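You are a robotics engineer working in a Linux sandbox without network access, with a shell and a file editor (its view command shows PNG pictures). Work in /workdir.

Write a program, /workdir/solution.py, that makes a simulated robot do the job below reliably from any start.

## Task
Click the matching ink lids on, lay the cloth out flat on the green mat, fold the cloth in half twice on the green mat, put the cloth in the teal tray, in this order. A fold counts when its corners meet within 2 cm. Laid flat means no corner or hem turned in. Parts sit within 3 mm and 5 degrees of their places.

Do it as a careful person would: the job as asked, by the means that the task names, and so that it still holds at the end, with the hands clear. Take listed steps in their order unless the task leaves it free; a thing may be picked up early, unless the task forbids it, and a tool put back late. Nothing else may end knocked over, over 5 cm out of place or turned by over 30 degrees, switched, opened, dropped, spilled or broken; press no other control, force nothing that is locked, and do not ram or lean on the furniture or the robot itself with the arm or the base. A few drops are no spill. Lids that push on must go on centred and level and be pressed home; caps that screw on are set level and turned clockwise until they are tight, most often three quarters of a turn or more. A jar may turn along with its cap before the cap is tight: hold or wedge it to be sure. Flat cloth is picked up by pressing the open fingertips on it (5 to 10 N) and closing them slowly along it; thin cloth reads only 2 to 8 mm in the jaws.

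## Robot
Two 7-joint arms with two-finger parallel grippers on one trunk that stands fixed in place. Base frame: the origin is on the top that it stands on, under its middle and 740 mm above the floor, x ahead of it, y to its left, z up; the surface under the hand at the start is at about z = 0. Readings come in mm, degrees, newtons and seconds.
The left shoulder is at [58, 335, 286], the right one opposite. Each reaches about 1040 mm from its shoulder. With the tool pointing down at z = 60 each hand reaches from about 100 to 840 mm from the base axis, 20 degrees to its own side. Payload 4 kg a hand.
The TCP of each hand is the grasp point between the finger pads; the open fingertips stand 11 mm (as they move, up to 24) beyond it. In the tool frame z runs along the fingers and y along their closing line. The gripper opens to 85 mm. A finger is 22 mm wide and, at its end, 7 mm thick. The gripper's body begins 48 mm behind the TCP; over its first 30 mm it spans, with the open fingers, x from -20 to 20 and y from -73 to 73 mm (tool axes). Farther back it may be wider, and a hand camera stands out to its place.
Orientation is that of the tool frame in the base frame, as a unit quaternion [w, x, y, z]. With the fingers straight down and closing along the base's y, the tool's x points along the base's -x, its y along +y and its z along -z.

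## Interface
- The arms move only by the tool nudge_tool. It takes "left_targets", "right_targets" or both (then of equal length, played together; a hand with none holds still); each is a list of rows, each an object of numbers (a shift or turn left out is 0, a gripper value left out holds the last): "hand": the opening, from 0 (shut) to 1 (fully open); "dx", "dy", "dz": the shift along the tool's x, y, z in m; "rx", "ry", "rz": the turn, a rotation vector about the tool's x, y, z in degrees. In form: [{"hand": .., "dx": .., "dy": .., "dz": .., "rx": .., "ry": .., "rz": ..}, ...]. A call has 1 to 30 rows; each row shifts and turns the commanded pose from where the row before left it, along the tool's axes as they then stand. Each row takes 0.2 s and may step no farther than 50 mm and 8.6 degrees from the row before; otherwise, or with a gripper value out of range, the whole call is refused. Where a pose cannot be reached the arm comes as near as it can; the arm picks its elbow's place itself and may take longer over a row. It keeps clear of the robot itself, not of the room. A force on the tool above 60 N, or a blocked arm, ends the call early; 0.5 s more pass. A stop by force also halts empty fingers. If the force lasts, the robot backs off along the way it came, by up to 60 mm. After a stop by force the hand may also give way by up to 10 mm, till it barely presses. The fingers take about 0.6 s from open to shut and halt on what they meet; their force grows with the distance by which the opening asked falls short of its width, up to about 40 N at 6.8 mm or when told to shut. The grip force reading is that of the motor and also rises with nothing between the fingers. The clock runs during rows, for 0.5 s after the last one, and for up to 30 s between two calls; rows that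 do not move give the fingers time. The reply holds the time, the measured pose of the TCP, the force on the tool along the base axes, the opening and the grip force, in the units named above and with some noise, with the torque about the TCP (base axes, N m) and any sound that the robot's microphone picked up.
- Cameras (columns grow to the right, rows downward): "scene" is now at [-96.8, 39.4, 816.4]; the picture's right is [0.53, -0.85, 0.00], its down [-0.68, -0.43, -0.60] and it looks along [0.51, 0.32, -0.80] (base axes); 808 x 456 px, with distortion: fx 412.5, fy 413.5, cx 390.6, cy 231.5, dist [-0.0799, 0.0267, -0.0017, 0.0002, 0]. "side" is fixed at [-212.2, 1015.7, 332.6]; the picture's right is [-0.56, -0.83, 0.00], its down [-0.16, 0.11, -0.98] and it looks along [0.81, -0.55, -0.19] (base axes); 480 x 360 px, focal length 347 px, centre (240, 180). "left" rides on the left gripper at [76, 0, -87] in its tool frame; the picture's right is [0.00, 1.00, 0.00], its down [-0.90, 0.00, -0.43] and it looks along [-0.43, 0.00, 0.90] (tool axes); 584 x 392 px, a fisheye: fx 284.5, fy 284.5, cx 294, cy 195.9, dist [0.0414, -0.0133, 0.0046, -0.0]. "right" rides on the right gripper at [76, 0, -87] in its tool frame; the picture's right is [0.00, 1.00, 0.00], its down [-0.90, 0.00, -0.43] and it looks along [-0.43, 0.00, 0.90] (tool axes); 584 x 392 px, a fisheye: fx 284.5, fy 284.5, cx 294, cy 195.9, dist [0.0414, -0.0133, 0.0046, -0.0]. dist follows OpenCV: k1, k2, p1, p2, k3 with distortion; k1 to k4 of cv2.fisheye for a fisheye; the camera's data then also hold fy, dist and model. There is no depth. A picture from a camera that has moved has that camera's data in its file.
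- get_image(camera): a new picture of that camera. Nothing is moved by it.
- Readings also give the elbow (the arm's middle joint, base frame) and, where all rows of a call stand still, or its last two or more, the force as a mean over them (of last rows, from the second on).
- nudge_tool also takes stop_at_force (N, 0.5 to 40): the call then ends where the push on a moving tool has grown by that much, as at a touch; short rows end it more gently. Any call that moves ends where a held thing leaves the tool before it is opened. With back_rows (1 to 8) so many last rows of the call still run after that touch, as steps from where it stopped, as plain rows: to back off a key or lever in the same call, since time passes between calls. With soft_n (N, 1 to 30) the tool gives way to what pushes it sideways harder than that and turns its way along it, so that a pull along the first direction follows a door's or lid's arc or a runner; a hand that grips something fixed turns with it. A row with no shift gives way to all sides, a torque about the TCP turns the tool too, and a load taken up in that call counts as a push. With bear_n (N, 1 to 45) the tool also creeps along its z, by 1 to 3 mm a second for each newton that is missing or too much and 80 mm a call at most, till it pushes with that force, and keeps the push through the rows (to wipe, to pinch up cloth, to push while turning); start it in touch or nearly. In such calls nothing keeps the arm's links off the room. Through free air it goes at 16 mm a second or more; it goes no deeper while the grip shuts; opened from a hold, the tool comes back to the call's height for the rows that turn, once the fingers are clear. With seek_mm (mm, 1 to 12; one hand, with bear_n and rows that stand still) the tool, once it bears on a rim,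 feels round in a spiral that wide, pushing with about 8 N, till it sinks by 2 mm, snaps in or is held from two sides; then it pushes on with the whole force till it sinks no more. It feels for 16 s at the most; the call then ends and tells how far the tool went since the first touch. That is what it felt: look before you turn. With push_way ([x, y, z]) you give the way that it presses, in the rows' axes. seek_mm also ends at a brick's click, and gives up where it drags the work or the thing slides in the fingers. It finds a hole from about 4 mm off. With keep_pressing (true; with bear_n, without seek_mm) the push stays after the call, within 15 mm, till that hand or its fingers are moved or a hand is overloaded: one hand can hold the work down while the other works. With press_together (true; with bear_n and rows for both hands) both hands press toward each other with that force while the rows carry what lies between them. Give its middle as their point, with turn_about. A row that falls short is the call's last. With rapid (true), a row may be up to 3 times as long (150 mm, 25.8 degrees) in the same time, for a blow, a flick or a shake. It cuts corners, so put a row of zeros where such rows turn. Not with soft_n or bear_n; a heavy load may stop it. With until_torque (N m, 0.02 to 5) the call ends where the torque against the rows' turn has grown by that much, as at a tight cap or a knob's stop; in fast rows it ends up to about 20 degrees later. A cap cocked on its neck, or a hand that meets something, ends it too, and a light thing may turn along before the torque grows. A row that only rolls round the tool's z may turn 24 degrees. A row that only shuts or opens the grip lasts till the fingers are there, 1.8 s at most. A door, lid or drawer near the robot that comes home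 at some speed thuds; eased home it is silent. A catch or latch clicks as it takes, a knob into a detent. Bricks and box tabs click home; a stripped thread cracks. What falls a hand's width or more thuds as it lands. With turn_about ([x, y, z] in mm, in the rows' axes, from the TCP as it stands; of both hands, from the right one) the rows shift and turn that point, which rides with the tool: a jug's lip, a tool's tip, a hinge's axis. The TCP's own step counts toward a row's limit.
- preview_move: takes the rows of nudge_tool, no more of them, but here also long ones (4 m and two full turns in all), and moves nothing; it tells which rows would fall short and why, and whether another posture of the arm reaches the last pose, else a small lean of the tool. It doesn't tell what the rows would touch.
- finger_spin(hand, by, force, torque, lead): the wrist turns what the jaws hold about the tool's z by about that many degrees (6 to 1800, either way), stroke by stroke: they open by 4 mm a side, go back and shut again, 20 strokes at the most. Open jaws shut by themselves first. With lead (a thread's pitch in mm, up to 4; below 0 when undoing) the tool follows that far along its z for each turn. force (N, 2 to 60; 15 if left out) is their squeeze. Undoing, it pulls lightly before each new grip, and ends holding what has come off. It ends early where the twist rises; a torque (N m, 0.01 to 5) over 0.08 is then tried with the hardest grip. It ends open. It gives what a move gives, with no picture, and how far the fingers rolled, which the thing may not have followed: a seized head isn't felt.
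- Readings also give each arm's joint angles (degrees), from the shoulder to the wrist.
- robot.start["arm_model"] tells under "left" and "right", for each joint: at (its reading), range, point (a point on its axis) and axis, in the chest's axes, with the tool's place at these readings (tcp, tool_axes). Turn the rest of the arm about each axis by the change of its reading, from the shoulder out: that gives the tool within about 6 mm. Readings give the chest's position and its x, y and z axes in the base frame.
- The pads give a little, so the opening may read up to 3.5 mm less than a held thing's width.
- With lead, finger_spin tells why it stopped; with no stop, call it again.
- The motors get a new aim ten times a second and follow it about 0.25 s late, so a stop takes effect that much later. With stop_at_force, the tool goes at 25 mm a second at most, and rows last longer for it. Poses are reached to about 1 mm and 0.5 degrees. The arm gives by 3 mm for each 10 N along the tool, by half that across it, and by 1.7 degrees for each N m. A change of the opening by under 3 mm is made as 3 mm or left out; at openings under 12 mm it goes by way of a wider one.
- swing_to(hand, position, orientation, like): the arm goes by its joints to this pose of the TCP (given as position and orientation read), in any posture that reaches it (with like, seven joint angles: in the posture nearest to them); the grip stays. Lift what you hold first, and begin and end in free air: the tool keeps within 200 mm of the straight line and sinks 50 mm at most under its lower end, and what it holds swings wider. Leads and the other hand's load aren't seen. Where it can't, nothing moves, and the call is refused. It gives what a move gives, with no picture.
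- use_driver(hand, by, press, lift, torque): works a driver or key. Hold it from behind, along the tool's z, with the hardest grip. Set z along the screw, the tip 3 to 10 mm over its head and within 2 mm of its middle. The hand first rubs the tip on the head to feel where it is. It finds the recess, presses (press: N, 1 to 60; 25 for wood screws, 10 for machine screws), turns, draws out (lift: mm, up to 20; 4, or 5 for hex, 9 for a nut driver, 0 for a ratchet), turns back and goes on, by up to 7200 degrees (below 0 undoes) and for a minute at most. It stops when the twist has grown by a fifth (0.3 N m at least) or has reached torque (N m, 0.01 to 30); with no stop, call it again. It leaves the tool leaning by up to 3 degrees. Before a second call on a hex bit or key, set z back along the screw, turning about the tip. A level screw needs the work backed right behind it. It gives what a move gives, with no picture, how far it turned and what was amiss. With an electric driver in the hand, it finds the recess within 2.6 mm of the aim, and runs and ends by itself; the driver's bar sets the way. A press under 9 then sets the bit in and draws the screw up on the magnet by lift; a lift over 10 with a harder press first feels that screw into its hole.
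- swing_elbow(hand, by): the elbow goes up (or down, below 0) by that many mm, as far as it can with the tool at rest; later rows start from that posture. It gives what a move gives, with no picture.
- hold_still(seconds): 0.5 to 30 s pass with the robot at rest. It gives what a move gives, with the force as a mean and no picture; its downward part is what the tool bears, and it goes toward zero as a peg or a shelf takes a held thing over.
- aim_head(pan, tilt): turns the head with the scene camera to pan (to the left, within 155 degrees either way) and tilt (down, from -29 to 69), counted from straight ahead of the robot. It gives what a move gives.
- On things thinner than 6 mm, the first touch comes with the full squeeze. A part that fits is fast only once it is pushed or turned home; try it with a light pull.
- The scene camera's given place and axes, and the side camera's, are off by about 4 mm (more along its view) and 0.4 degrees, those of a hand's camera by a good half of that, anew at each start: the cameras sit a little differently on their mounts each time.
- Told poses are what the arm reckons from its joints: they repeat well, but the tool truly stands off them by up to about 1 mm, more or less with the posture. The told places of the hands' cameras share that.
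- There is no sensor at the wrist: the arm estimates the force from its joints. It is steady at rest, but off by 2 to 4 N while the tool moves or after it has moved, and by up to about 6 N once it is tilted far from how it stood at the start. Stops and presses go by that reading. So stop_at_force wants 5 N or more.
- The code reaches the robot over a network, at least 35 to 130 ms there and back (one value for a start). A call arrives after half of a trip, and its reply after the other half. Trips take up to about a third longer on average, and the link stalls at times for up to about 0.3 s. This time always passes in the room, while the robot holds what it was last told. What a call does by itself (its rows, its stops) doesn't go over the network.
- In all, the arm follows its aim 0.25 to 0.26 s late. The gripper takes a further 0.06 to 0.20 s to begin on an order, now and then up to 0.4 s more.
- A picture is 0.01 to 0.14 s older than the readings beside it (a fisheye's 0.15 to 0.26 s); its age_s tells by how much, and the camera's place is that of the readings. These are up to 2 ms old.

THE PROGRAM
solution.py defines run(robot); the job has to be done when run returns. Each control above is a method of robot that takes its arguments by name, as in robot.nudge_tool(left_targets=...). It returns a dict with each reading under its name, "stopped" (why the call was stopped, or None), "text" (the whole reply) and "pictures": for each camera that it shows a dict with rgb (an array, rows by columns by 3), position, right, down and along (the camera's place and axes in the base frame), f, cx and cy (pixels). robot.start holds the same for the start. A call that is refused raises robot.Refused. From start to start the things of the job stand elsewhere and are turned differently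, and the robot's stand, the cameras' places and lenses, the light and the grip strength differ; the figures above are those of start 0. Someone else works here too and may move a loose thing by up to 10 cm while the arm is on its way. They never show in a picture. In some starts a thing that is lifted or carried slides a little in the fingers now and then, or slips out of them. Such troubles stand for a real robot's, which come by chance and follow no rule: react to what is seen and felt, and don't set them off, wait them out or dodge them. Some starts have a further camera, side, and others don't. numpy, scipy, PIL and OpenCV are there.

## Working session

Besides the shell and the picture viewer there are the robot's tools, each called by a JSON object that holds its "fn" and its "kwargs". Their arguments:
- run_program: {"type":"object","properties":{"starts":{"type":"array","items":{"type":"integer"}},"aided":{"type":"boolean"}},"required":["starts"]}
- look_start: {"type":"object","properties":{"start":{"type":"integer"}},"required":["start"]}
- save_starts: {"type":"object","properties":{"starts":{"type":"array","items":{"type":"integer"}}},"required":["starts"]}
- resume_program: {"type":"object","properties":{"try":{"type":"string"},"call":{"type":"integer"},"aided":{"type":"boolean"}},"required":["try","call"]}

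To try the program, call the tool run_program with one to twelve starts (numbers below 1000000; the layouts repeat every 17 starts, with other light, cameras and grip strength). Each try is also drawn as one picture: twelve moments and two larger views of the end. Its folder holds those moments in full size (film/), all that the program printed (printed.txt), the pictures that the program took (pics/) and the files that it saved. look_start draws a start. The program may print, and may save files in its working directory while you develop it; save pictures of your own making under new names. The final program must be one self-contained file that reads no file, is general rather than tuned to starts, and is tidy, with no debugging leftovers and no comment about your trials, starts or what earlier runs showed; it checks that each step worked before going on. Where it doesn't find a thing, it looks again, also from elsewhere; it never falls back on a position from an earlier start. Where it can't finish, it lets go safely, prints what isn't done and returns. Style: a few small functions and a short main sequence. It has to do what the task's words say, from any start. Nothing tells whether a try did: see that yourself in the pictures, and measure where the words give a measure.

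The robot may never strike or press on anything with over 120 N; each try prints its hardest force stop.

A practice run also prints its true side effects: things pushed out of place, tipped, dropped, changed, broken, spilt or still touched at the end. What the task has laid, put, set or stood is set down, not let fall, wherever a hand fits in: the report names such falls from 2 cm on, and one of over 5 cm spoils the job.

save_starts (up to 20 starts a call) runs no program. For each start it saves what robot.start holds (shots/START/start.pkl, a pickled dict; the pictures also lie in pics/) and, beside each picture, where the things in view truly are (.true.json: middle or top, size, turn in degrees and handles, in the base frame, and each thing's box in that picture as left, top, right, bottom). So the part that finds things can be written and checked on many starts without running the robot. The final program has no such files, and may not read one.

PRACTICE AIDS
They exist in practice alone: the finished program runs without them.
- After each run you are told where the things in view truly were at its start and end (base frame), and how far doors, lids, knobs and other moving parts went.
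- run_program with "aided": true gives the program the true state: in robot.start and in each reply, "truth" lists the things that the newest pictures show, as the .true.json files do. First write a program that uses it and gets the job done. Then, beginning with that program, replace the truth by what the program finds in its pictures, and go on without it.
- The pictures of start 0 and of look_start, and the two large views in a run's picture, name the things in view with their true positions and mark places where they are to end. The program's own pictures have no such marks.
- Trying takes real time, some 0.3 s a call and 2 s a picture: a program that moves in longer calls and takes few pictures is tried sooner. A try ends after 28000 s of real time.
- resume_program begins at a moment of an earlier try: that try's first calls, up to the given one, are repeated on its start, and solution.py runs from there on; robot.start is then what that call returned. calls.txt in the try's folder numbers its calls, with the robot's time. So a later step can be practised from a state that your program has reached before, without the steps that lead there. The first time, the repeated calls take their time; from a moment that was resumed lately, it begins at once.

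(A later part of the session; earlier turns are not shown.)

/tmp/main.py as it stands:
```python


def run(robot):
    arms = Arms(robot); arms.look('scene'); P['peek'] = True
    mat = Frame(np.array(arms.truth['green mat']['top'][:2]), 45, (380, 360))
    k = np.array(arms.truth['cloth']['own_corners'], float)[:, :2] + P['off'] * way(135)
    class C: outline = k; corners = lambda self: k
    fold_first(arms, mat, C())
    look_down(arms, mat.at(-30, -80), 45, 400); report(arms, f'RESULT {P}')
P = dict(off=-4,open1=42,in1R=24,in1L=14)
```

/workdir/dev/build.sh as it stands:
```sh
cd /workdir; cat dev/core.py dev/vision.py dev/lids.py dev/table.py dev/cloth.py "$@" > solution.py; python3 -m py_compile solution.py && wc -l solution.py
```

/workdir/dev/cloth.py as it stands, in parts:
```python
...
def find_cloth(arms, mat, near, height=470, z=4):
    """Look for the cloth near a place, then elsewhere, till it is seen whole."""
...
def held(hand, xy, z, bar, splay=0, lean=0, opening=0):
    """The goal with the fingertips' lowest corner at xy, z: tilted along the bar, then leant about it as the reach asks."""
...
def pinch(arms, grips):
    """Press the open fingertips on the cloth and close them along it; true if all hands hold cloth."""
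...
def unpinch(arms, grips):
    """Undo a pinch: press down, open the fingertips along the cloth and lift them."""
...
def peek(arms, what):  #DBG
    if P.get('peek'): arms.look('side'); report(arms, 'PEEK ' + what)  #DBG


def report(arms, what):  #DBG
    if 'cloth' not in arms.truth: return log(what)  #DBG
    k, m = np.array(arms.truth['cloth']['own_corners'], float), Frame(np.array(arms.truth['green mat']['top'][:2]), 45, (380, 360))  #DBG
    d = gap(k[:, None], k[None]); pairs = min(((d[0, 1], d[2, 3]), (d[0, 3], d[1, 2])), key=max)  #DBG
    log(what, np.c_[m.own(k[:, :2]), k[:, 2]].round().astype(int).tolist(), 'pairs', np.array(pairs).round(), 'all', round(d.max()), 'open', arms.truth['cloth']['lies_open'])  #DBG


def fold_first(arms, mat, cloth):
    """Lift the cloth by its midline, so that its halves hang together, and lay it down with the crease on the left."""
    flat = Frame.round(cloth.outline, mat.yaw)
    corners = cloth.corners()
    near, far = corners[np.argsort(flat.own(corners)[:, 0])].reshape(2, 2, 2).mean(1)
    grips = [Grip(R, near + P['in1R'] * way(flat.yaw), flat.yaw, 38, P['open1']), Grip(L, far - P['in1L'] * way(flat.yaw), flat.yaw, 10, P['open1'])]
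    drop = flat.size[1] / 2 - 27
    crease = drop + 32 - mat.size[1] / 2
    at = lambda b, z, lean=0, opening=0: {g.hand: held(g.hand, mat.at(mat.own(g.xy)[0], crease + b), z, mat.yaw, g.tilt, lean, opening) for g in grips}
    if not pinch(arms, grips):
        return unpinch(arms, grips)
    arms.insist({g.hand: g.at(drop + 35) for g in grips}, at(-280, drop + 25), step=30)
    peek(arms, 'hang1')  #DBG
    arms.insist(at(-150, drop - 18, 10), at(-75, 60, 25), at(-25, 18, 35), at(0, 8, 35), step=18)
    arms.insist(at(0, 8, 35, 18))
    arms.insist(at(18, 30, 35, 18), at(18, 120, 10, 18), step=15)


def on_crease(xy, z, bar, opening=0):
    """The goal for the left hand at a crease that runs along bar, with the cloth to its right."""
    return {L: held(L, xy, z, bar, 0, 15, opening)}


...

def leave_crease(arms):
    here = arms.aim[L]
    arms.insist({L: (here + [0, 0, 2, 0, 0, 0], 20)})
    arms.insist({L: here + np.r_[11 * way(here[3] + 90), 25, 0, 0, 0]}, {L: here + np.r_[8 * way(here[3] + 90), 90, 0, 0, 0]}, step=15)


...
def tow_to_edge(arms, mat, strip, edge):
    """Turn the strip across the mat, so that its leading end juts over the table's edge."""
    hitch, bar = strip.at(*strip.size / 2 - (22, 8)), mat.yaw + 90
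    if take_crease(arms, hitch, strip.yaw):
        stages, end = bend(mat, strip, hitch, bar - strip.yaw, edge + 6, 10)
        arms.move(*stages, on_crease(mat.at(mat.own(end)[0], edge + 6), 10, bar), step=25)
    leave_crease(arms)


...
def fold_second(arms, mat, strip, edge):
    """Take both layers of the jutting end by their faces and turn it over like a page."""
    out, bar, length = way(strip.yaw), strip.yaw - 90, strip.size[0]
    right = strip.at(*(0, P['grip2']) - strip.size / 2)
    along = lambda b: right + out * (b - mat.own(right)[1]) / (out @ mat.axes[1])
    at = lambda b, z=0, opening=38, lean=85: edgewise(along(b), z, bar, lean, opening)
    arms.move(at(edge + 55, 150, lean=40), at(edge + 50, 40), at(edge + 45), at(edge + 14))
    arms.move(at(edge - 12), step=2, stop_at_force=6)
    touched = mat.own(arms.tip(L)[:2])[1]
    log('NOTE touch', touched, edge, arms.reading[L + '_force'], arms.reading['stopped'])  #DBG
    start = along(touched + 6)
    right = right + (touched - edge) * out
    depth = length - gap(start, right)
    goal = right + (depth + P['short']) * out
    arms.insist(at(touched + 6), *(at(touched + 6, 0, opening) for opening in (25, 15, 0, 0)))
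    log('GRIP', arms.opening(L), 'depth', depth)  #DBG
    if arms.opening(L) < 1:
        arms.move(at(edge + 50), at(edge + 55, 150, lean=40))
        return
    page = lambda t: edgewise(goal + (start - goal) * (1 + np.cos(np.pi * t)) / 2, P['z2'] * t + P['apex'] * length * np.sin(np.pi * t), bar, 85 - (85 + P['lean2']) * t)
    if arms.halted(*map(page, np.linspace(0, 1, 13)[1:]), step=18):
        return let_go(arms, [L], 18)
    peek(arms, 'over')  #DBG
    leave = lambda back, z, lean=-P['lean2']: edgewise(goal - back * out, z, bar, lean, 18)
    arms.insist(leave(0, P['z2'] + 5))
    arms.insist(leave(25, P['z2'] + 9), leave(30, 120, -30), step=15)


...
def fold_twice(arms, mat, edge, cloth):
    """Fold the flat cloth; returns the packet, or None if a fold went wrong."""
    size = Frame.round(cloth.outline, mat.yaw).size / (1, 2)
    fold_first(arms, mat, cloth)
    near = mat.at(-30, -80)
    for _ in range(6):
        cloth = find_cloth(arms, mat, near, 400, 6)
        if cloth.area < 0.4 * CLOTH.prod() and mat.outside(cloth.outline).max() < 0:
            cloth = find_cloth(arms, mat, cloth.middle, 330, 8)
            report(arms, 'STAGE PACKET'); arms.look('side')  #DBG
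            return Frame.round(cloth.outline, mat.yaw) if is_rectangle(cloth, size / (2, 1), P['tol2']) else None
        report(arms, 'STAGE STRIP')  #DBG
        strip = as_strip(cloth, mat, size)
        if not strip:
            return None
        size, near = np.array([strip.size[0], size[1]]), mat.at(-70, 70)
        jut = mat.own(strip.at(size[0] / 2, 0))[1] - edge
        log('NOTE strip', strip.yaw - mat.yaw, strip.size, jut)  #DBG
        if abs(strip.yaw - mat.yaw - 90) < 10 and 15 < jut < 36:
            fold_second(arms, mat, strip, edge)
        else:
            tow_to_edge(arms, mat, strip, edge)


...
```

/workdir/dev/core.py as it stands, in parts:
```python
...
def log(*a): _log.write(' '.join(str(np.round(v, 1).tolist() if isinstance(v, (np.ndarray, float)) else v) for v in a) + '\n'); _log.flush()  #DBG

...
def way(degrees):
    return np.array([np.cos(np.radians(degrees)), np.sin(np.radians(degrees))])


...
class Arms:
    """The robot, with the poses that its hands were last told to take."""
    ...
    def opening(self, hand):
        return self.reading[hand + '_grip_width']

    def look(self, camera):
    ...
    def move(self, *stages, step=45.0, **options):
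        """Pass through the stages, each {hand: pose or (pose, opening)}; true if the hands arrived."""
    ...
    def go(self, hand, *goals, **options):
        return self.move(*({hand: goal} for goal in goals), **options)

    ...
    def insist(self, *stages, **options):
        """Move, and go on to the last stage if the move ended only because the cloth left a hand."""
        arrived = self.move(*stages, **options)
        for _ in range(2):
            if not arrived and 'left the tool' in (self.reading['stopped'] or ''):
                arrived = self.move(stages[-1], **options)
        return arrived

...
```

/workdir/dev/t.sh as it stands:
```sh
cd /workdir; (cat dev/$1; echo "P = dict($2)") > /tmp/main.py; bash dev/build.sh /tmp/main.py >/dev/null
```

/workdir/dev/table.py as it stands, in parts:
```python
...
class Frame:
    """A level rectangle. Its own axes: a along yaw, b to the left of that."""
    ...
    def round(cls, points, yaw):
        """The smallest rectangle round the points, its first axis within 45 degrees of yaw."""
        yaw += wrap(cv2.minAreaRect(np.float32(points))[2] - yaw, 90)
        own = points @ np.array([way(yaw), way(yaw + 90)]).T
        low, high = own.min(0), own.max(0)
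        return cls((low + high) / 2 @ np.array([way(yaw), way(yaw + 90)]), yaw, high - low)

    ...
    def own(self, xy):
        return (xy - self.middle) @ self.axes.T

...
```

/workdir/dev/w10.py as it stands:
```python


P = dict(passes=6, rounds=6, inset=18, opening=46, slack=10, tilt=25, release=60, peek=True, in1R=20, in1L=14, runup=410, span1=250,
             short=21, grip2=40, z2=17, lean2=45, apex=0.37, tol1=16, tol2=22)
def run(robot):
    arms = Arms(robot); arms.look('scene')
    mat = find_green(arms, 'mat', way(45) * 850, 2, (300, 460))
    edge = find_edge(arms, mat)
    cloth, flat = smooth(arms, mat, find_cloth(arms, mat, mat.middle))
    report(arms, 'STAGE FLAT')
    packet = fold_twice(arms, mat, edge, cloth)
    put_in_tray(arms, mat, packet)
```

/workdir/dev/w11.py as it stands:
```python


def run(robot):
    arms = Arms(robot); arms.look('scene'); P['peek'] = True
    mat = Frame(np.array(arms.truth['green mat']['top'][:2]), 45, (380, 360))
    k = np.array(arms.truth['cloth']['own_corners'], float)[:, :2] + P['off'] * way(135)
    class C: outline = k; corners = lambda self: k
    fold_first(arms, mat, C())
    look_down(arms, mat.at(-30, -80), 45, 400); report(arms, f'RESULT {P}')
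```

{"fn": "resume_program", "kwargs": {"try": "094_start6", "call": 100, "aided": true}}

```text
start 6: the program ran to its end; ended at 254 s after 11 calls; force stops 0; side effects: none; picture: runs/104_start6/film.png
truly, at the start (base frame, mm): ink pad block middle [422.0, 308.0, 13.0], turned -132.0 degrees; red ink pad lid middle [294.0, 296.0, 8.0], turned -1.0 degrees; green ink pad lid middle [398.0, 469.0, 8.0], turned -170.0 degrees; blue ink pad lid middle [345.0, 378.0, 8.0], turned -127.0 degrees; cloth middle [510.0, 174.0, 19.0], its own corners [[578.0, 130.0, 1.0], [493.0, 73.0, 1.0], [384.0, 180.0, 1.0], [574.0, 274.0, 2.0]], 32% lying open; green mat top [677.0, 500.0, 2.0], turned -135.0 degrees; cloth tray top [897.0, 734.0, 4.0], turned -132.0 degrees
truly, at the end (base frame, mm): ink pad block middle [422.0, 308.0, 13.0], turned -132.0 degrees; red ink pad lid middle [294.0, 296.0, 8.0], turned -1.0 degrees; green ink pad lid middle [398.0, 469.0, 8.0], turned -170.0 degrees; blue ink pad lid middle [345.0, 378.0, 8.0], turned -127.0 degrees; cloth middle [715.0, 422.0, 5.0], its own corners [[866.0, 477.0, 3.0], [682.0, 284.0, 5.0], [665.0, 268.0, 4.0], [863.0, 466.0, 3.0]], 52% lying open; green mat top [677.0, 500.0, 2.0], turned -135.0 degrees; cloth tray top [897.0, 734.0, 4.0], turned -132.0 degrees
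```

```bash
cd /workdir; bash dev/t.sh w11.py "off=-4,open1=42,in1R=24,in1L=14"
```

```text
(no output)
```

{"fn": "resume_program", "kwargs": {"try": "094_start6", "call": 100, "aided": true}}

```text
start 6: the program ran to its end; ended at 255 s after 11 calls; force stops 0; side effects: none; picture: runs/105_start6/film.png
truly, at the start (base frame, mm): ink pad block middle [422.0, 308.0, 13.0], turned -132.0 degrees; red ink pad lid middle [294.0, 296.0, 8.0], turned -1.0 degrees; green ink pad lid middle [398.0, 469.0, 8.0], turned -170.0 degrees; blue ink pad lid middle [345.0, 378.0, 8.0], turned -127.0 degrees; cloth middle [510.0, 174.0, 19.0], its own corners [[578.0, 130.0, 1.0], [493.0, 73.0, 1.0], [384.0, 180.0, 1.0], [574.0, 274.0, 2.0]], 32% lying open; green mat top [677.0, 500.0, 2.0], turned -135.0 degrees; cloth tray top [897.0, 734.0, 4.0], turned -132.0 degrees
truly, at the end (base frame, mm): ink pad block middle [422.0, 308.0, 13.0], turned -132.0 degrees; red ink pad lid middle [294.0, 296.0, 8.0], turned -1.0 degrees; green ink pad lid middle [398.0, 469.0, 8.0], turned -170.0 degrees; blue ink pad lid middle [345.0, 378.0, 8.0], turned -127.0 degrees; cloth middle [716.0, 421.0, 4.0], its own corners [[869.0, 465.0, 5.0], [677.0, 281.0, 8.0], [666.0, 270.0, 4.0], [867.0, 465.0, 3.0]], 53% lying open; green mat top [677.0, 500.0, 2.0], turned -135.0 degrees; cloth tray top [897.0, 734.0, 4.0], turned -132.0 degrees
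```

```bash
cd /workdir; grep -h "RESULT\|GRIP\|PEEK" runs/10[345]*/log.txt; python3 dev/seq.py 300 103 104 105
```

```text
GRIP [(3.0, np.float64(38.0)), (3.3, np.float64(10.0))]
PEEK hang1 [[115, -290, 28], [-148, -280, 22], [-166, -279, 18], [112, -287, 21]] pairs [8.0, 18.0] all 281 open 0.1
RESULT {'off': 0, 'open1': 36, 'in1R': 24, 'in1L': 14, 'peek': True} [[112, -158, 4], [-153, -156, 9], [-168, -156, 4], [112, -157, 3]] pairs [2.0, 16.0] all 279 open 0.5
GRIP [(2.2, np.float64(38.0)), (5.9, np.float64(10.0))]
PEEK hang1 [[118, -282, 33], [-149, -278, 23], [-172, -276, 20], [105, -278, 22]] pairs [17.0, 23.0] all 290 open 0.1
RESULT {'off': 0, 'open1': 48, 'in1R': 24, 'in1L': 14, 'peek': True} [[117, -150, 3], [-149, -156, 5], [-173, -156, 4], [107, -156, 3]] pairs [11.0, 23.0] all 290 open 0.5
GRIP [(4.1, np.float64(38.0)), (2.2, np.float64(10.0))]
PEEK hang1 [[113, -298, 27], [-152, -284, 23], [-168, -281, 19], [110, -296, 19]] pairs [9.0, 17.0] all 282 open 0.1
RESULT {'off': -4, 'open1': 42, 'in1R': 24, 'in1L': 14, 'peek': True} [[111, -161, 5], [-155, -155, 8], [-170, -155, 4], [110, -159, 3]] pairs [3.0, 16.0] all 281 open 0.5
NOTE [[-3.4,-3.4,12.8],[-4.8,-3.1,17.0]]
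GRIP [(3.0,(38.0)),(3.3,(10.0))]
PEEK hang1 [[115,-290,28],[-148,-280,22],[-166,-279,18],[112,-287,21]] pairs [8.0,18.0] all 281 open 0.1
NOTE [[-3.9,-2.1,12.0],[-3.2,-2.2,13.9]]
GRIP [(2.2,(38.0)),(5.9,(10.0))]
PEEK hang1 [[118,-282,33],[-149,-278,23],[-172,-276,20],[105,-278,22]] pairs [17.0,23.0] all 290 open 0.1
NOTE [[-4.2,-3.2,13.0],[-2.5,-2.0,13.3]]
GRIP [(4.1,(38.0)),(2.2,(10.0))]
PEEK hang1 [[113,-298,27],[-152,-284,23],[-168,-281,19],[110,-296,19]] pairs [9.0,17.0] all 282 open 0.1
```

View /tmp/a.png

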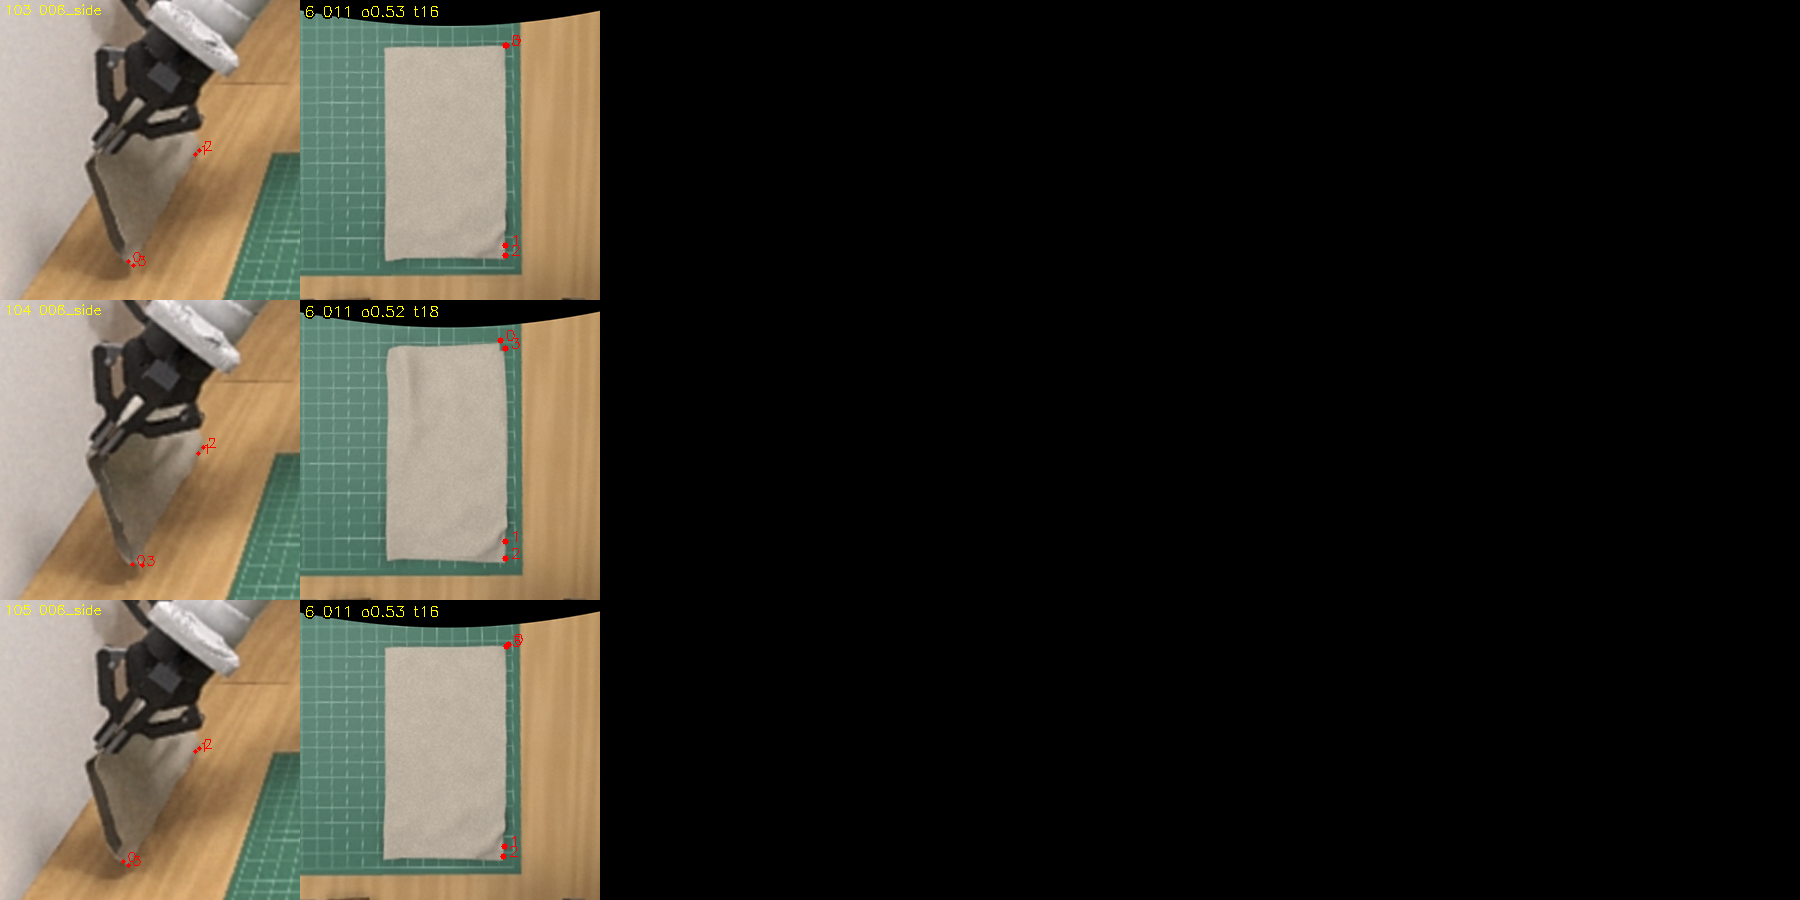

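```bash
cd /workdir; python3 - <<'EOF'
s=open('dev/cloth.py').read()
a="reshape(2, 2, 2).mean(1)\n"
assert a in s
s=s.replace(a,"reshape(2, 2, 2).mean(1) - 1.5 * mat.axes[1]\n")
open('dev/cloth.py','w').write(s)
EOF
sed -i 's/in1R=20/open1=38, in1R=24/' dev/w10.py dev/m2.py; bash dev/build.sh dev/w10.py
```

```text
1183 solution.py
```

{"fn": "resume_program", "kwargs": {"try": "094_start6", "call": 100, "aided": true}}

```text
start 6: the program crashed; ended at 347 s after 74 calls; force stops 0; side effects: none; picture: runs/106_start6/film.png
truly, at the start (base frame, mm): ink pad block middle [422.0, 308.0, 13.0], turned -132.0 degrees; red ink pad lid middle [294.0, 296.0, 8.0], turned -1.0 degrees; green ink pad lid middle [398.0, 469.0, 8.0], turned -170.0 degrees; blue ink pad lid middle [345.0, 378.0, 8.0], turned -127.0 degrees; cloth middle [510.0, 174.0, 19.0], its own corners [[578.0, 130.0, 1.0], [493.0, 73.0, 1.0], [384.0, 180.0, 1.0], [574.0, 274.0, 2.0]], 32% lying open; green mat top [677.0, 500.0, 2.0], turned -135.0 degrees; cloth tray top [897.0, 734.0, 4.0], turned -132.0 degrees
truly, at the end (base frame, mm): ink pad block middle [422.0, 308.0, 13.0], turned -132.0 degrees; red ink pad lid middle [294.0, 296.0, 8.0], turned -1.0 degrees; green ink pad lid middle [398.0, 469.0, 8.0], turned -170.0 degrees; blue ink pad lid middle [345.0, 378.0, 8.0], turned -127.0 degrees; cloth middle [715.0, 424.0, 4.0], its own corners [[865.0, 470.0, 4.0], [678.0, 282.0, 6.0], [673.0, 271.0, 4.0], [865.0, 474.0, 3.0]], 53% lying open; green mat top [677.0, 500.0, 2.0], turned -135.0 degrees; cloth tray top [897.0, 734.0, 4.0], turned -132.0 degrees; teal tray middle [897.0, 734.0, 13.0], turned -132.0 degrees
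Traceback (most recent call last):
  File "solution.py", line 1183, in run
    put_in_tray(arms, mat, packet)
    ~~~~~~~~~~~^^^^^^^^^^^^^^^^^^^
  File "solution.py", line 1162, in put_in_tray
    slide_into_tray(arms, mat, tray, packet)
    ~~~~~~~~~~~~~~~^^^^^^^^^^^^^^^^^^^^^^^^^
  File "solution.py", line 1149, in slide_into_tray
    nose, bar = packet.at(0, packet.size[1] / 2 - 8), tray.yaw - 90
                ^^^^^^^^^
AttributeError: 'NoneType' object has no attribute 'at'
```

```bash
cd /workdir; d=$(ls -d runs/* | tail -1); echo $d; grep -v "^\[\|^   green\|resync" $d/log.txt | cut -c1-260; grep -o "stopped in.\{80\}" $d/log.txt; python3 dev/stage.py ${d:5:3} 300 'STAGE FLAT' XXX - 200 0
```

```text
runs/106_start6
   cloth [-29.7, 4.3] 105 True [[-166.0, -154.2], [108.7, -153.9], [112.0, 162.2], [-168.0, 163.0]]
   flat? 0.1 7.3
FLAWS [-30.1, 5.6] -0.6 [275.0, 312.0] [(-2, [1, 0]), (-2, [-1, 0]), (-2, [0, 1]), (-3, [-1, -1]), (-4, [1, -1]), (-4, [-1, 1]), (-5, [1, 1]), (-5, [0, -1])]
STAGE FLAT [[110, -157, 3], [-163, -153, 9], [-166, 162, 3], [112, 160, 9]] pairs [274.0, 278.0] all 422 open 1.0
NOTE [[-2.6, -1.4, 10.7], [-3.4, -1.9, 12.3]]
GRIP [(4.1, np.float64(38.0)), (3.0, np.float64(10.0))]
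PEEK hang1 [[113, -280, 31], [-151, -276, 26], [-163, -274, 20], [114, -274, 24]] pairs [9.0, 14.0] all 277 open 0.1
   cloth [-28.5, -74.4] 53 True [[-166.5, -155.0], [111.4, -151.5], [105.6, 8.8], [-167.0, 4.1]]
STAGE STRIP [[112, -154, 4], [-153, -155, 6], [-165, -159, 4], [115, -151, 3]] pairs [4.0, 12.0] all 279 open 0.5
VERDICT [282.2, 161.4] [159.1, 278.0, 160.3, 272.7] [-2.2, -4.2, -1.0, -9.5] 5.1 -1.3 53.0
NOTE strip 0.9 [282.9, 162.8] -296.5
GRIP 0.0
   cloth [-31.1, -76.1] 52 False [[-165.7, -156.0], [110.1, -152.5], [95.9, 5.7], [-165.1, 4.2]]
   cloth [-28.1, -74.8] 53 True [[-165.6, -155.3], [110.2, -151.8], [105.5, 7.4], [-166.1, 3.8]]
STAGE STRIP [[112, -154, 4], [-153, -155, 6], [-165, -159, 4], [115, -151, 3]] pairs [4.0, 12.0] all 279 open 0.5
VERDICT [282.9, 161.4] [159.1, 275.8, 159.2, 271.6] [-2.2, -7.0, -2.1, -11.3] 6.0 -0.9 52.8
NOTE strip 0.8 [281.8, 161.9] -297.3
GRIP 0.0
   cloth [-31.6, -75.9] 52 False [[-165.7, -156.0], [110.1, -152.5], [94.8, 6.8], [-165.1, 4.2]]
   cloth [-28.5, -75.4] 53 True [[-167.1, -154.1], [107.6, -153.8], [110.3, 6.4], [-165.5, 2.9]]
STAGE STRIP [[112, -154, 4], [-153, -155, 6], [-165, -159, 4], [115, -151, 3]] pairs [4.0, 12.0] all 279 open 0.5
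VERDICT [281.8, 161.4] [157.0, 274.7, 160.2, 275.8] [-4.4, -7.1, -1.2, -5.9] 5.3 5.7 52.9
NOTE strip 0.9 [282.6, 162.6] -297.7
GRIP 0.0
   cloth [-30.8, -76.2] 52 False [[-164.6, -155.0], [110.1, -152.5], [95.9, 5.7], [-165.1, 4.2]]
   cloth [-26.5, -74.8] 53 True [[-165.3, -155.4], [111.6, -152.9], [112.2, 7.2], [-165.8, 3.7]]
STAGE STRIP [[112, -154, 4], [-153, -155, 6], [-165, -159, 4], [115, -151, 3]] pairs [4.0, 12.0] all 279 open 0.5
VERDICT [282.6, 161.4] [159.1, 276.9, 160.2, 278.0] [-2.2, -5.7, -1.2, -4.6] 4.4 3.1 53.3
NOTE strip 0.9 [283.7, 163.2] -296.9
GRIP 0.0
   cloth [-31.7, -76.0] 52 False [[-165.7, -156.0], [110.1, -152.5], [94.8, 6.8], [-165.1, 4.2]]
   cloth [-28.3, -74.3] 53 True [[-166.2, -153.1], [109.6, -151.7], [109.2, 7.4], [-166.7, 3.8]]
STAGE STRIP [[112, -154, 4], [-153, -155, 6], [-165, -159, 4], [115, -151, 3]] pairs [4.0, 12.0] all 279 open 0.5
VERDICT [283.7, 161.4] [157.0, 275.8, 159.1, 275.8] [-4.4, -7.9, -2.2, -7.9] 3.5 1.6 52.6
NOTE strip 0.9 [281.6, 162.3] -296.5
GRIP 0.0
   cloth [-31.0, -75.7] 52 False [[-165.7, -153.9], [110.1, -152.5], [95.9, 5.7], [-165.1, 4.2]]
   cloth [-28.2, -75.1] 53 True [[-161.2, -157.1], [108.3, -153.5], [105.7, 7.8], [-167.0, 3.2]]
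STAGE STRIP [[112, -154, 4], [-153, -155, 6], [-165, -159, 4], [115, -151, 3]] pairs [4.0, 12.0] all 279 open 0.5
VERDICT [281.6, 161.4] [160.3, 269.5, 161.3, 272.7] [-1.0, -12.1, -0.1, -8.9] 6.1 -3.0 53.0
NOTE strip 0.8 [282.8, 162.7] -297.4
GRIP 0.0
```

View /tmp/a.png

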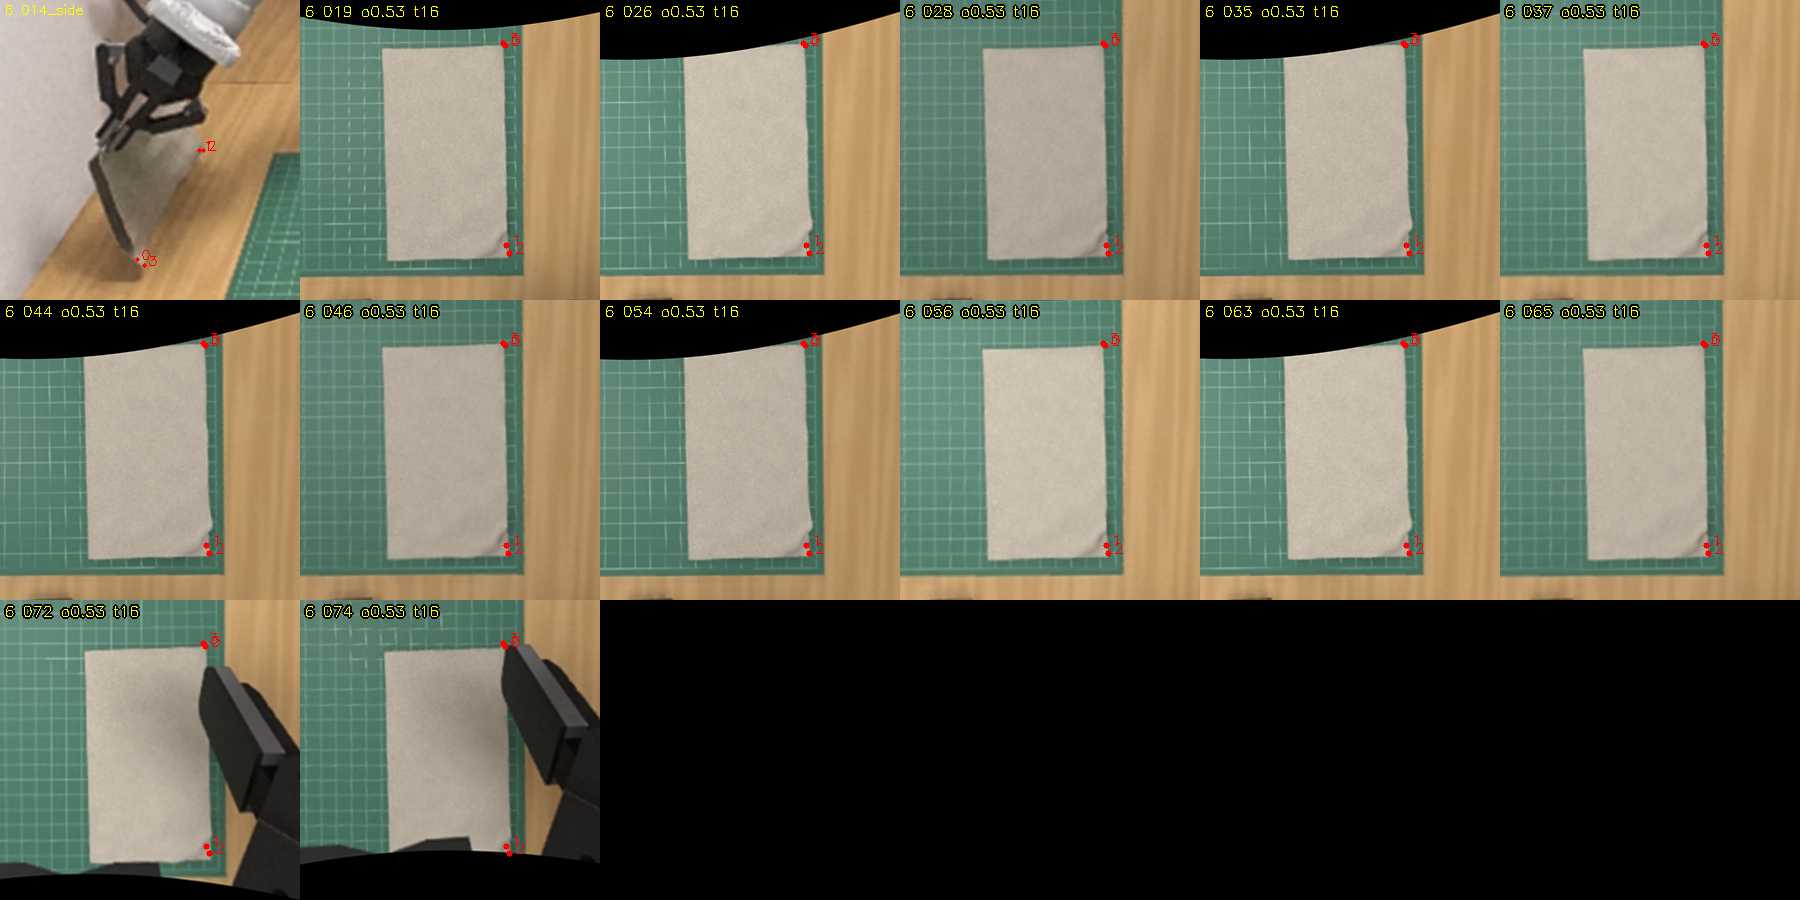

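```bash
cd /workdir; sed -n 26,40p runs/106_start6/log.txt | cut -c1-200; cat > dev/w12.py <<'EOF'


def take_crease(arms, xy, bar):
    left = way(bar + 90)
    at = lambda z, opening: {L: held(L, xy + (8 - P['bite'] + opening / 2) * left, z, bar, 0, P['lean'], opening)}
    arms.move(at(110, 40), at(30, 40))
    arms.move(at(8, 40), at(P['z'], 40), step=12)
    log('NOTE', arms.reading[L + '_force'])
    arms.insist(*(at(P['z'], o) for o in (35, 30, 25, 20, 16)))
    log('NOTE', arms.reading[L + '_force'])
    arms.look(L)
    arms.insist(at(4, 12), at(5, 0), at(5, 0))
    arms.look(L)
    log('GRIP', arms.opening(L))
    return arms.opening(L) > 1

def run(robot):
    arms = Arms(robot); arms.look('scene')
    mat = Frame(np.array(arms.truth['green mat']['top'][:2]), 45, (380, 360))
    cloth = find_cloth(arms, mat, mat.at(-30, -80), 400, 6)
    tow_to_edge(arms, mat, Frame.round(cloth.outline, mat.yaw), 220)
    arms.look('side')
    cloth = find_cloth(arms, mat, mat.at(-70, 70), 400, 6); report(arms, f'RESULT {P}')
EOF
bash dev/t.sh w12.py "bite=22,lean=7,z=0"
```

```text
[17] t=257.6 r n=8 p=[555.9, 390.7, 148.6, 53.4, 37.5, -12.7] F=[-1.1, 2.6, -1.0] w=18.1 gf=0.1 l n=8 p=[731.9, 570.1, 148.4, 47.3, 9.9, -10.2] F=[0.5, -0.9, 0.6] w=17.8 gf=0.1 
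[18] t=261.4 l n=15 p=[666.0, 376.0, 301.0, 45.6, 10.0, 0.1] F=[0.1, -0.3, -0.2] w=85.1 gf=0.0 r n=15 p=[329.4, -201.4, 244.1, 20.0, 0.2, 0.3] F=[-0.9, 0.0, -0.5] w=85.1 gf=0.1 
[19] picture left [[865.0, 470.0, 4.0], [678.0, 282.0, 6.0], [673.0, 271.0, 4.0], [865.0, 474.0, 3.0]] 0.5 16.0
   cloth [-28.5, -74.4] 53 True [[-166.5, -155.0], [111.4, -151.5], [105.6, 8.8], [-167.0, 4.1]]
STAGE STRIP [[112, -154, 4], [-153, -155, 6], [-165, -159, 4], [115, -151, 3]] pairs [4.0, 12.0] all 279 open 0.5
VERDICT [282.2, 161.4] [159.1, 278.0, 160.3, 272.7] [-2.2, -4.2, -1.0, -9.5] 5.1 -1.3 53.0
NOTE strip 0.9 [282.9, 162.8] -296.5
[20] t=263.9 l n=8 p=[732.1, 568.4, 64.5, 46.5, 0.1, -15.0] F=[0.7, -1.0, 2.8] w=44.0 gf=0.0 
[21] t=265.9 l n=7 p=[731.8, 567.7, 33.1, 46.5, 0.1, -14.9] F=[-1.2, -0.4, 1.6] w=44.0 gf=0.0 
[22] t=267.7 l n=5 p=[731.4, 567.9, 31.8, 46.5, -0.0, -14.9] F=[-1.1, -0.9, 1.9] w=0.0 gf=26.2 
GRIP 0.0
[23] t=268.5 l n=1 p=[731.5, 567.7, 34.2, 46.5, 0.1, -14.9] F=[-0.7, -1.2, 1.6] w=20.0 gf=0.0 
[24] t=270.5 l n=7 p=[725.8, 573.0, 121.9, 46.5, -0.0, -14.9] F=[0.0, -1.4, 1.6] w=20.0 gf=0.1 
[25] t=272.7 l n=7 p=[529.9, 451.9, 301.8, 45.7, 10.4, 0.1] F=[0.8, -0.5, 0.4] w=84.7 gf=0.1 r n=7 p=[329.2, -200.8, 244.2, 20.1, 0.2, 0.2] F=[-0.6, -0.4, -0.2] w=85.1 gf=0.0 
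[26] picture left [[865.0, 470.0, 4.0], [678.0, 282.0, 6.0], [673.0, 271.0, 4.0], [865.0, 474.0, 3.0]] 0.5 16.0
```

{"fn": "resume_program", "kwargs": {"try": "106_start6", "call": 119, "aided": true}}

```text
start 6: the program ran to its end; ended at 278 s after 16 calls; force stops 0; side effects: none; picture: runs/107_start6/film.png
truly, at the start (base frame, mm): ink pad block middle [422.0, 308.0, 13.0], turned -132.0 degrees; red ink pad lid middle [294.0, 296.0, 8.0], turned -1.0 degrees; green ink pad lid middle [398.0, 469.0, 8.0], turned -170.0 degrees; blue ink pad lid middle [345.0, 378.0, 8.0], turned -127.0 degrees; cloth middle [510.0, 174.0, 19.0], its own corners [[578.0, 130.0, 1.0], [493.0, 73.0, 1.0], [384.0, 180.0, 1.0], [574.0, 274.0, 2.0]], 32% lying open; green mat top [677.0, 500.0, 2.0], turned -135.0 degrees; cloth tray top [897.0, 734.0, 4.0], turned -132.0 degrees
truly, at the end (base frame, mm): ink pad block middle [422.0, 308.0, 13.0], turned -132.0 degrees; red ink pad lid middle [294.0, 296.0, 8.0], turned -1.0 degrees; green ink pad lid middle [398.0, 469.0, 8.0], turned -170.0 degrees; blue ink pad lid middle [345.0, 378.0, 8.0], turned -127.0 degrees; cloth middle [715.0, 424.0, 4.0], its own corners [[865.0, 471.0, 4.0], [678.0, 282.0, 6.0], [673.0, 271.0, 4.0], [865.0, 474.0, 3.0]], 53% lying open; green mat top [677.0, 500.0, 2.0], turned -135.0 degrees; cloth tray top [897.0, 734.0, 4.0], turned -132.0 degrees
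```

```bash
cd /workdir; grep -h "RESULT\|GRIP\|NOTE\|stopped" runs/107*/log.txt | cut -c1-250; python3 dev/stage.py 107 360 '   cloth' XXX - 200 1
```

```text
NOTE [-0.9, -1.2, 5.2]
NOTE [-2.6, 1.3, 6.0]
GRIP 0.0
RESULT {'bite': 22, 'lean': 7, 'z': 0} [[112, -153, 4], [-153, -155, 6], [-165, -159, 4], [115, -151, 3]] pairs [3.0, 12.0] all 279 open 0.5
```

View /tmp/a.png

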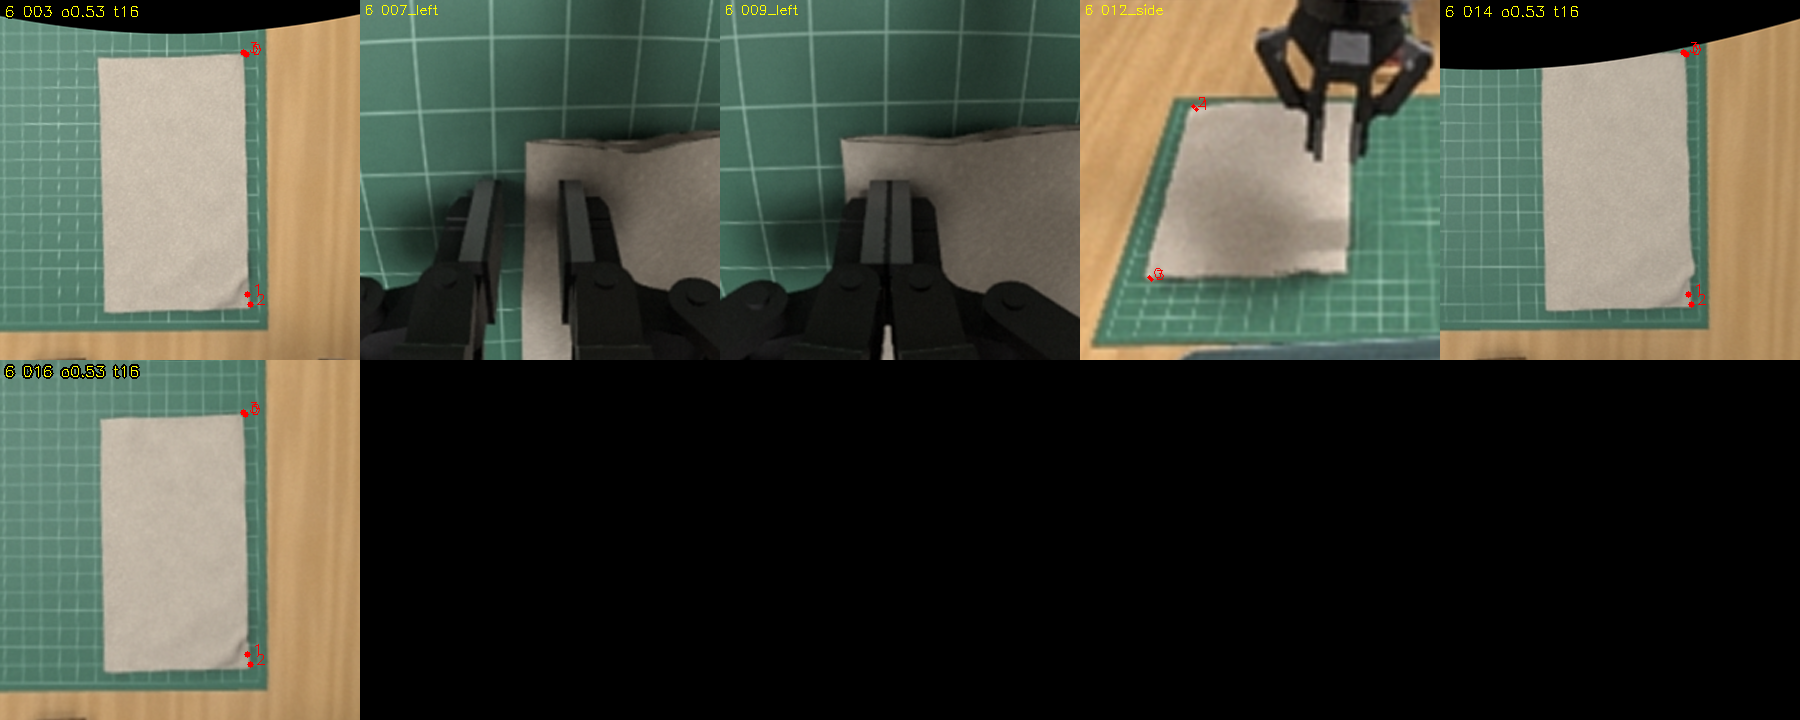

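```bash
cd /workdir; python3 - <<'EOF'
s=open('dev/w12.py').read()
s=s.replace("at(110, 40), at(30, 40)","at(110, 46), at(30, 46)").replace("at(8, 40), at(P['z'], 40)","at(8, 46), at(P['z'], 46)").replace("(35, 30, 25, 20, 16)","(41, 36, 31, 26, 21, 16)").replace("at(4, 12), at(5, 0), at(5, 0)","at(P['z'], 12), at(2, 0), at(2, 0)")
open('dev/w12.py','w').write(s)
EOF
bash dev/t.sh w12.py "bite=36,lean=5,z=-1"
```

```text
(no output)
```

{"fn": "resume_program", "kwargs": {"try": "106_start6", "call": 119, "aided": true}}

```text
start 6: the program ran to its end; ended at 282 s after 15 calls; force stops 0; side effects: none; picture: runs/108_start6/film.png
truly, at the start (base frame, mm): ink pad block middle [422.0, 308.0, 13.0], turned -132.0 degrees; red ink pad lid middle [294.0, 296.0, 8.0], turned -1.0 degrees; green ink pad lid middle [398.0, 469.0, 8.0], turned -170.0 degrees; blue ink pad lid middle [345.0, 378.0, 8.0], turned -127.0 degrees; cloth middle [510.0, 174.0, 19.0], its own corners [[578.0, 130.0, 1.0], [493.0, 73.0, 1.0], [384.0, 180.0, 1.0], [574.0, 274.0, 2.0]], 32% lying open; green mat top [677.0, 500.0, 2.0], turned -135.0 degrees; cloth tray top [897.0, 734.0, 4.0], turned -132.0 degrees
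truly, at the end (base frame, mm): ink pad block middle [422.0, 308.0, 13.0], turned -132.0 degrees; red ink pad lid middle [294.0, 296.0, 8.0], turned -1.0 degrees; green ink pad lid middle [398.0, 469.0, 8.0], turned -170.0 degrees; blue ink pad lid middle [345.0, 378.0, 8.0], turned -127.0 degrees; cloth middle [541.0, 525.0, 4.0], its own corners [[480.0, 657.0, -27.0], [682.0, 495.0, 15.0], [699.0, 483.0, 4.0], [500.0, 663.0, -21.0]], 50% lying open; green mat top [677.0, 500.0, 2.0], turned -135.0 degrees; cloth tray top [897.0, 734.0, 4.0], turned -132.0 degrees
```

```bash
cd /workdir; grep -h "RESULT\|GRIP\|NOTE\|stopped" runs/108*/log.txt | cut -c1-250; python3 dev/stage.py 108 360 '   cloth' XXX - 200 1
```

```text
NOTE [0.6, -0.6, 6.5]
NOTE [-3.0, 0.5, 7.6]
GRIP 4.4
NOTE tow 118.2 203.8 [-153.7, 226.0]
RESULT {'bite': 36, 'lean': 5, 'z': -1} [[-28, 250, -27], [0, -7, 15], [4, -28, 4], [-10, 240, -21]] pairs [22.0, 24.0] all 281 open 0.5
```

View /tmp/a.png

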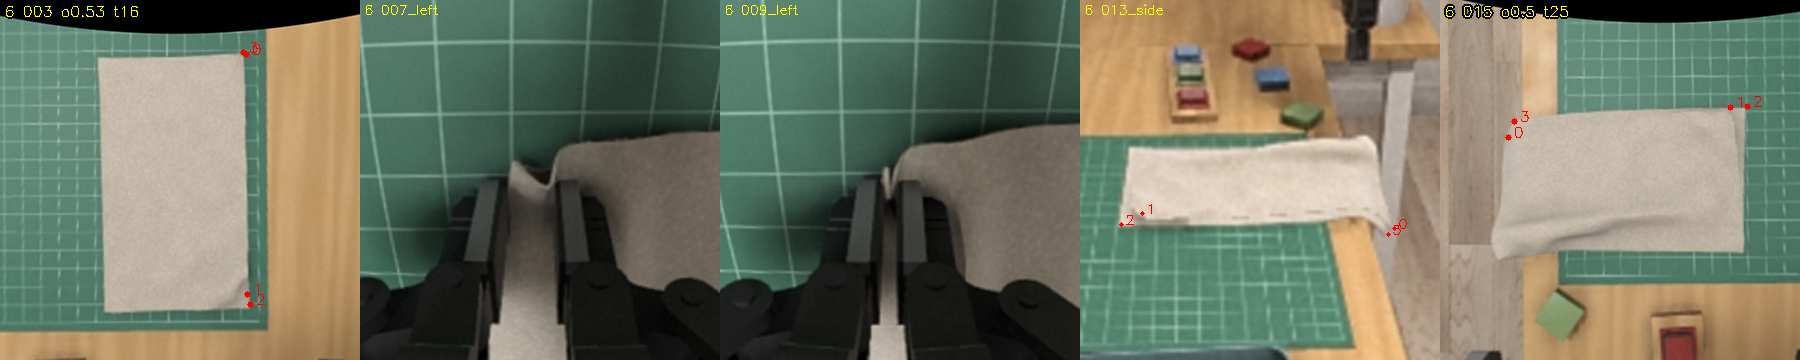

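```bash
cd /workdir; python3 - <<'EOF'
s=open('dev/cloth.py').read()
def sub(a,b):
    global s
    assert s.count(a)==1,(s.count(a),a)
    s=s.replace(a,b)
def cut(a,b,new):
    global s
    i=s.index(a); j=s.index(b,i) if b else len(s)
    s=s[:i]+new+s[j:]
cut("    at = lambda b, z, lean=0, opening=0: {g.hand: held(","def on_crease(",'''    goal = lambda g, b, z, lean=0, opening=0: held(g.hand, mat.at(mat.own(g.xy)[0], crease + b), z, mat.yaw, g.tilt, lean, opening)
    at = lambda *values: {g.hand: goal(g, *values) for g in grips}
    if not pinch(arms, grips):
        return unpinch(arms, grips)
    arms.insist({g.hand: g.at(drop + 35) for g in grips}, at(-280, drop + 25), step=30)
    peek(arms, 'hang1')  #DBG
    near, far = grips
    down = lambda opening: {R: goal(near, 0, 8, 35, opening), L: goal(far, 0, P['zL'], P['leanL'], opening)}
    arms.insist(at(-150, drop - 18, 10), at(-75, 60, 20), at(-25, 18, 25), down(0), step=18)
    arms.insist(down(18))
    arms.insist({R: goal(near, 18, 30, 35, 18), L: goal(far, 6, 35, P['leanL'], 18)}, at(18, 120, 10, 18), step=15)


''')
cut("def take_crease(","def leave_crease(",'''def take_crease(arms, xy, bar):
    """Close the fingertips on a crease that stands up a little; failing that, push it up against the inner finger."""
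    arms.move(on_crease(xy, 110, bar, 44), on_crease(xy, 36, bar, 44))
    if not arms.move(on_crease(xy, 4, bar, 44), step=5, stop_at_force=14):
        arms.go(L, (arms.aim[L] + [0, 0, 4, 0, 0, 0], 0))
        return arms.opening(L) > 1
    arms.insist(*(on_crease(xy, z, bar, opening) for z, opening in ((4, 36), (4, 28), (5, 20), (6, 0), (6, 0))))
    log('GRIP', arms.opening(L))  #DBG
    if arms.opening(L) < 1:
        at = lambda z, opening: {L: held(L, xy + (opening / 2 - 18) * way(bar + 90), z, bar, 0, 5, opening)}
        arms.move(at(25, 0), at(25, 46), at(8, 46), at(-1, 46), step=12)
        arms.insist(*(at(-1, opening) for opening in range(41, 10, -5)), at(2, 0), at(2, 0))
        log('GRIP', arms.opening(L))  #DBG
    return arms.opening(L) > 1


''')
sub("hitch, bar = strip.at(*strip.size / 2 - (22, 8)), mat.yaw + 90","hitch, bar = strip.at(*strip.size / 2 - (20, 14)), mat.yaw + 90")
sub("""edge + 6, 10)
        arms.move(*stages, on_crease(mat.at(mat.own(end)[0], edge + 6), 10, bar), step=25)""","""edge + 3, 10)
        arms.move(*stages, on_crease(mat.at(mat.own(end)[0], edge + 3), 10, bar), step=25)""")
sub("at(edge + 50, 40), at(edge + 45), at(edge + 14))","at(edge + 55, 30, 70), at(edge + 50, -5, 70), at(edge + 12, -5, 70), at(edge + 12))")
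sub("15 < jut < 36","14 < jut < 38")
open('dev/cloth.py','w').write(s)
EOF
sed -i 's/open1=38/zL=7, leanL=15, open1=38/' dev/w10.py dev/m2.py; sed -i 's/^    put_in_tray/    if packet: put_in_tray/' dev/w10.py; bash dev/build.sh dev/w10.py
```

```text
1191 solution.py
```

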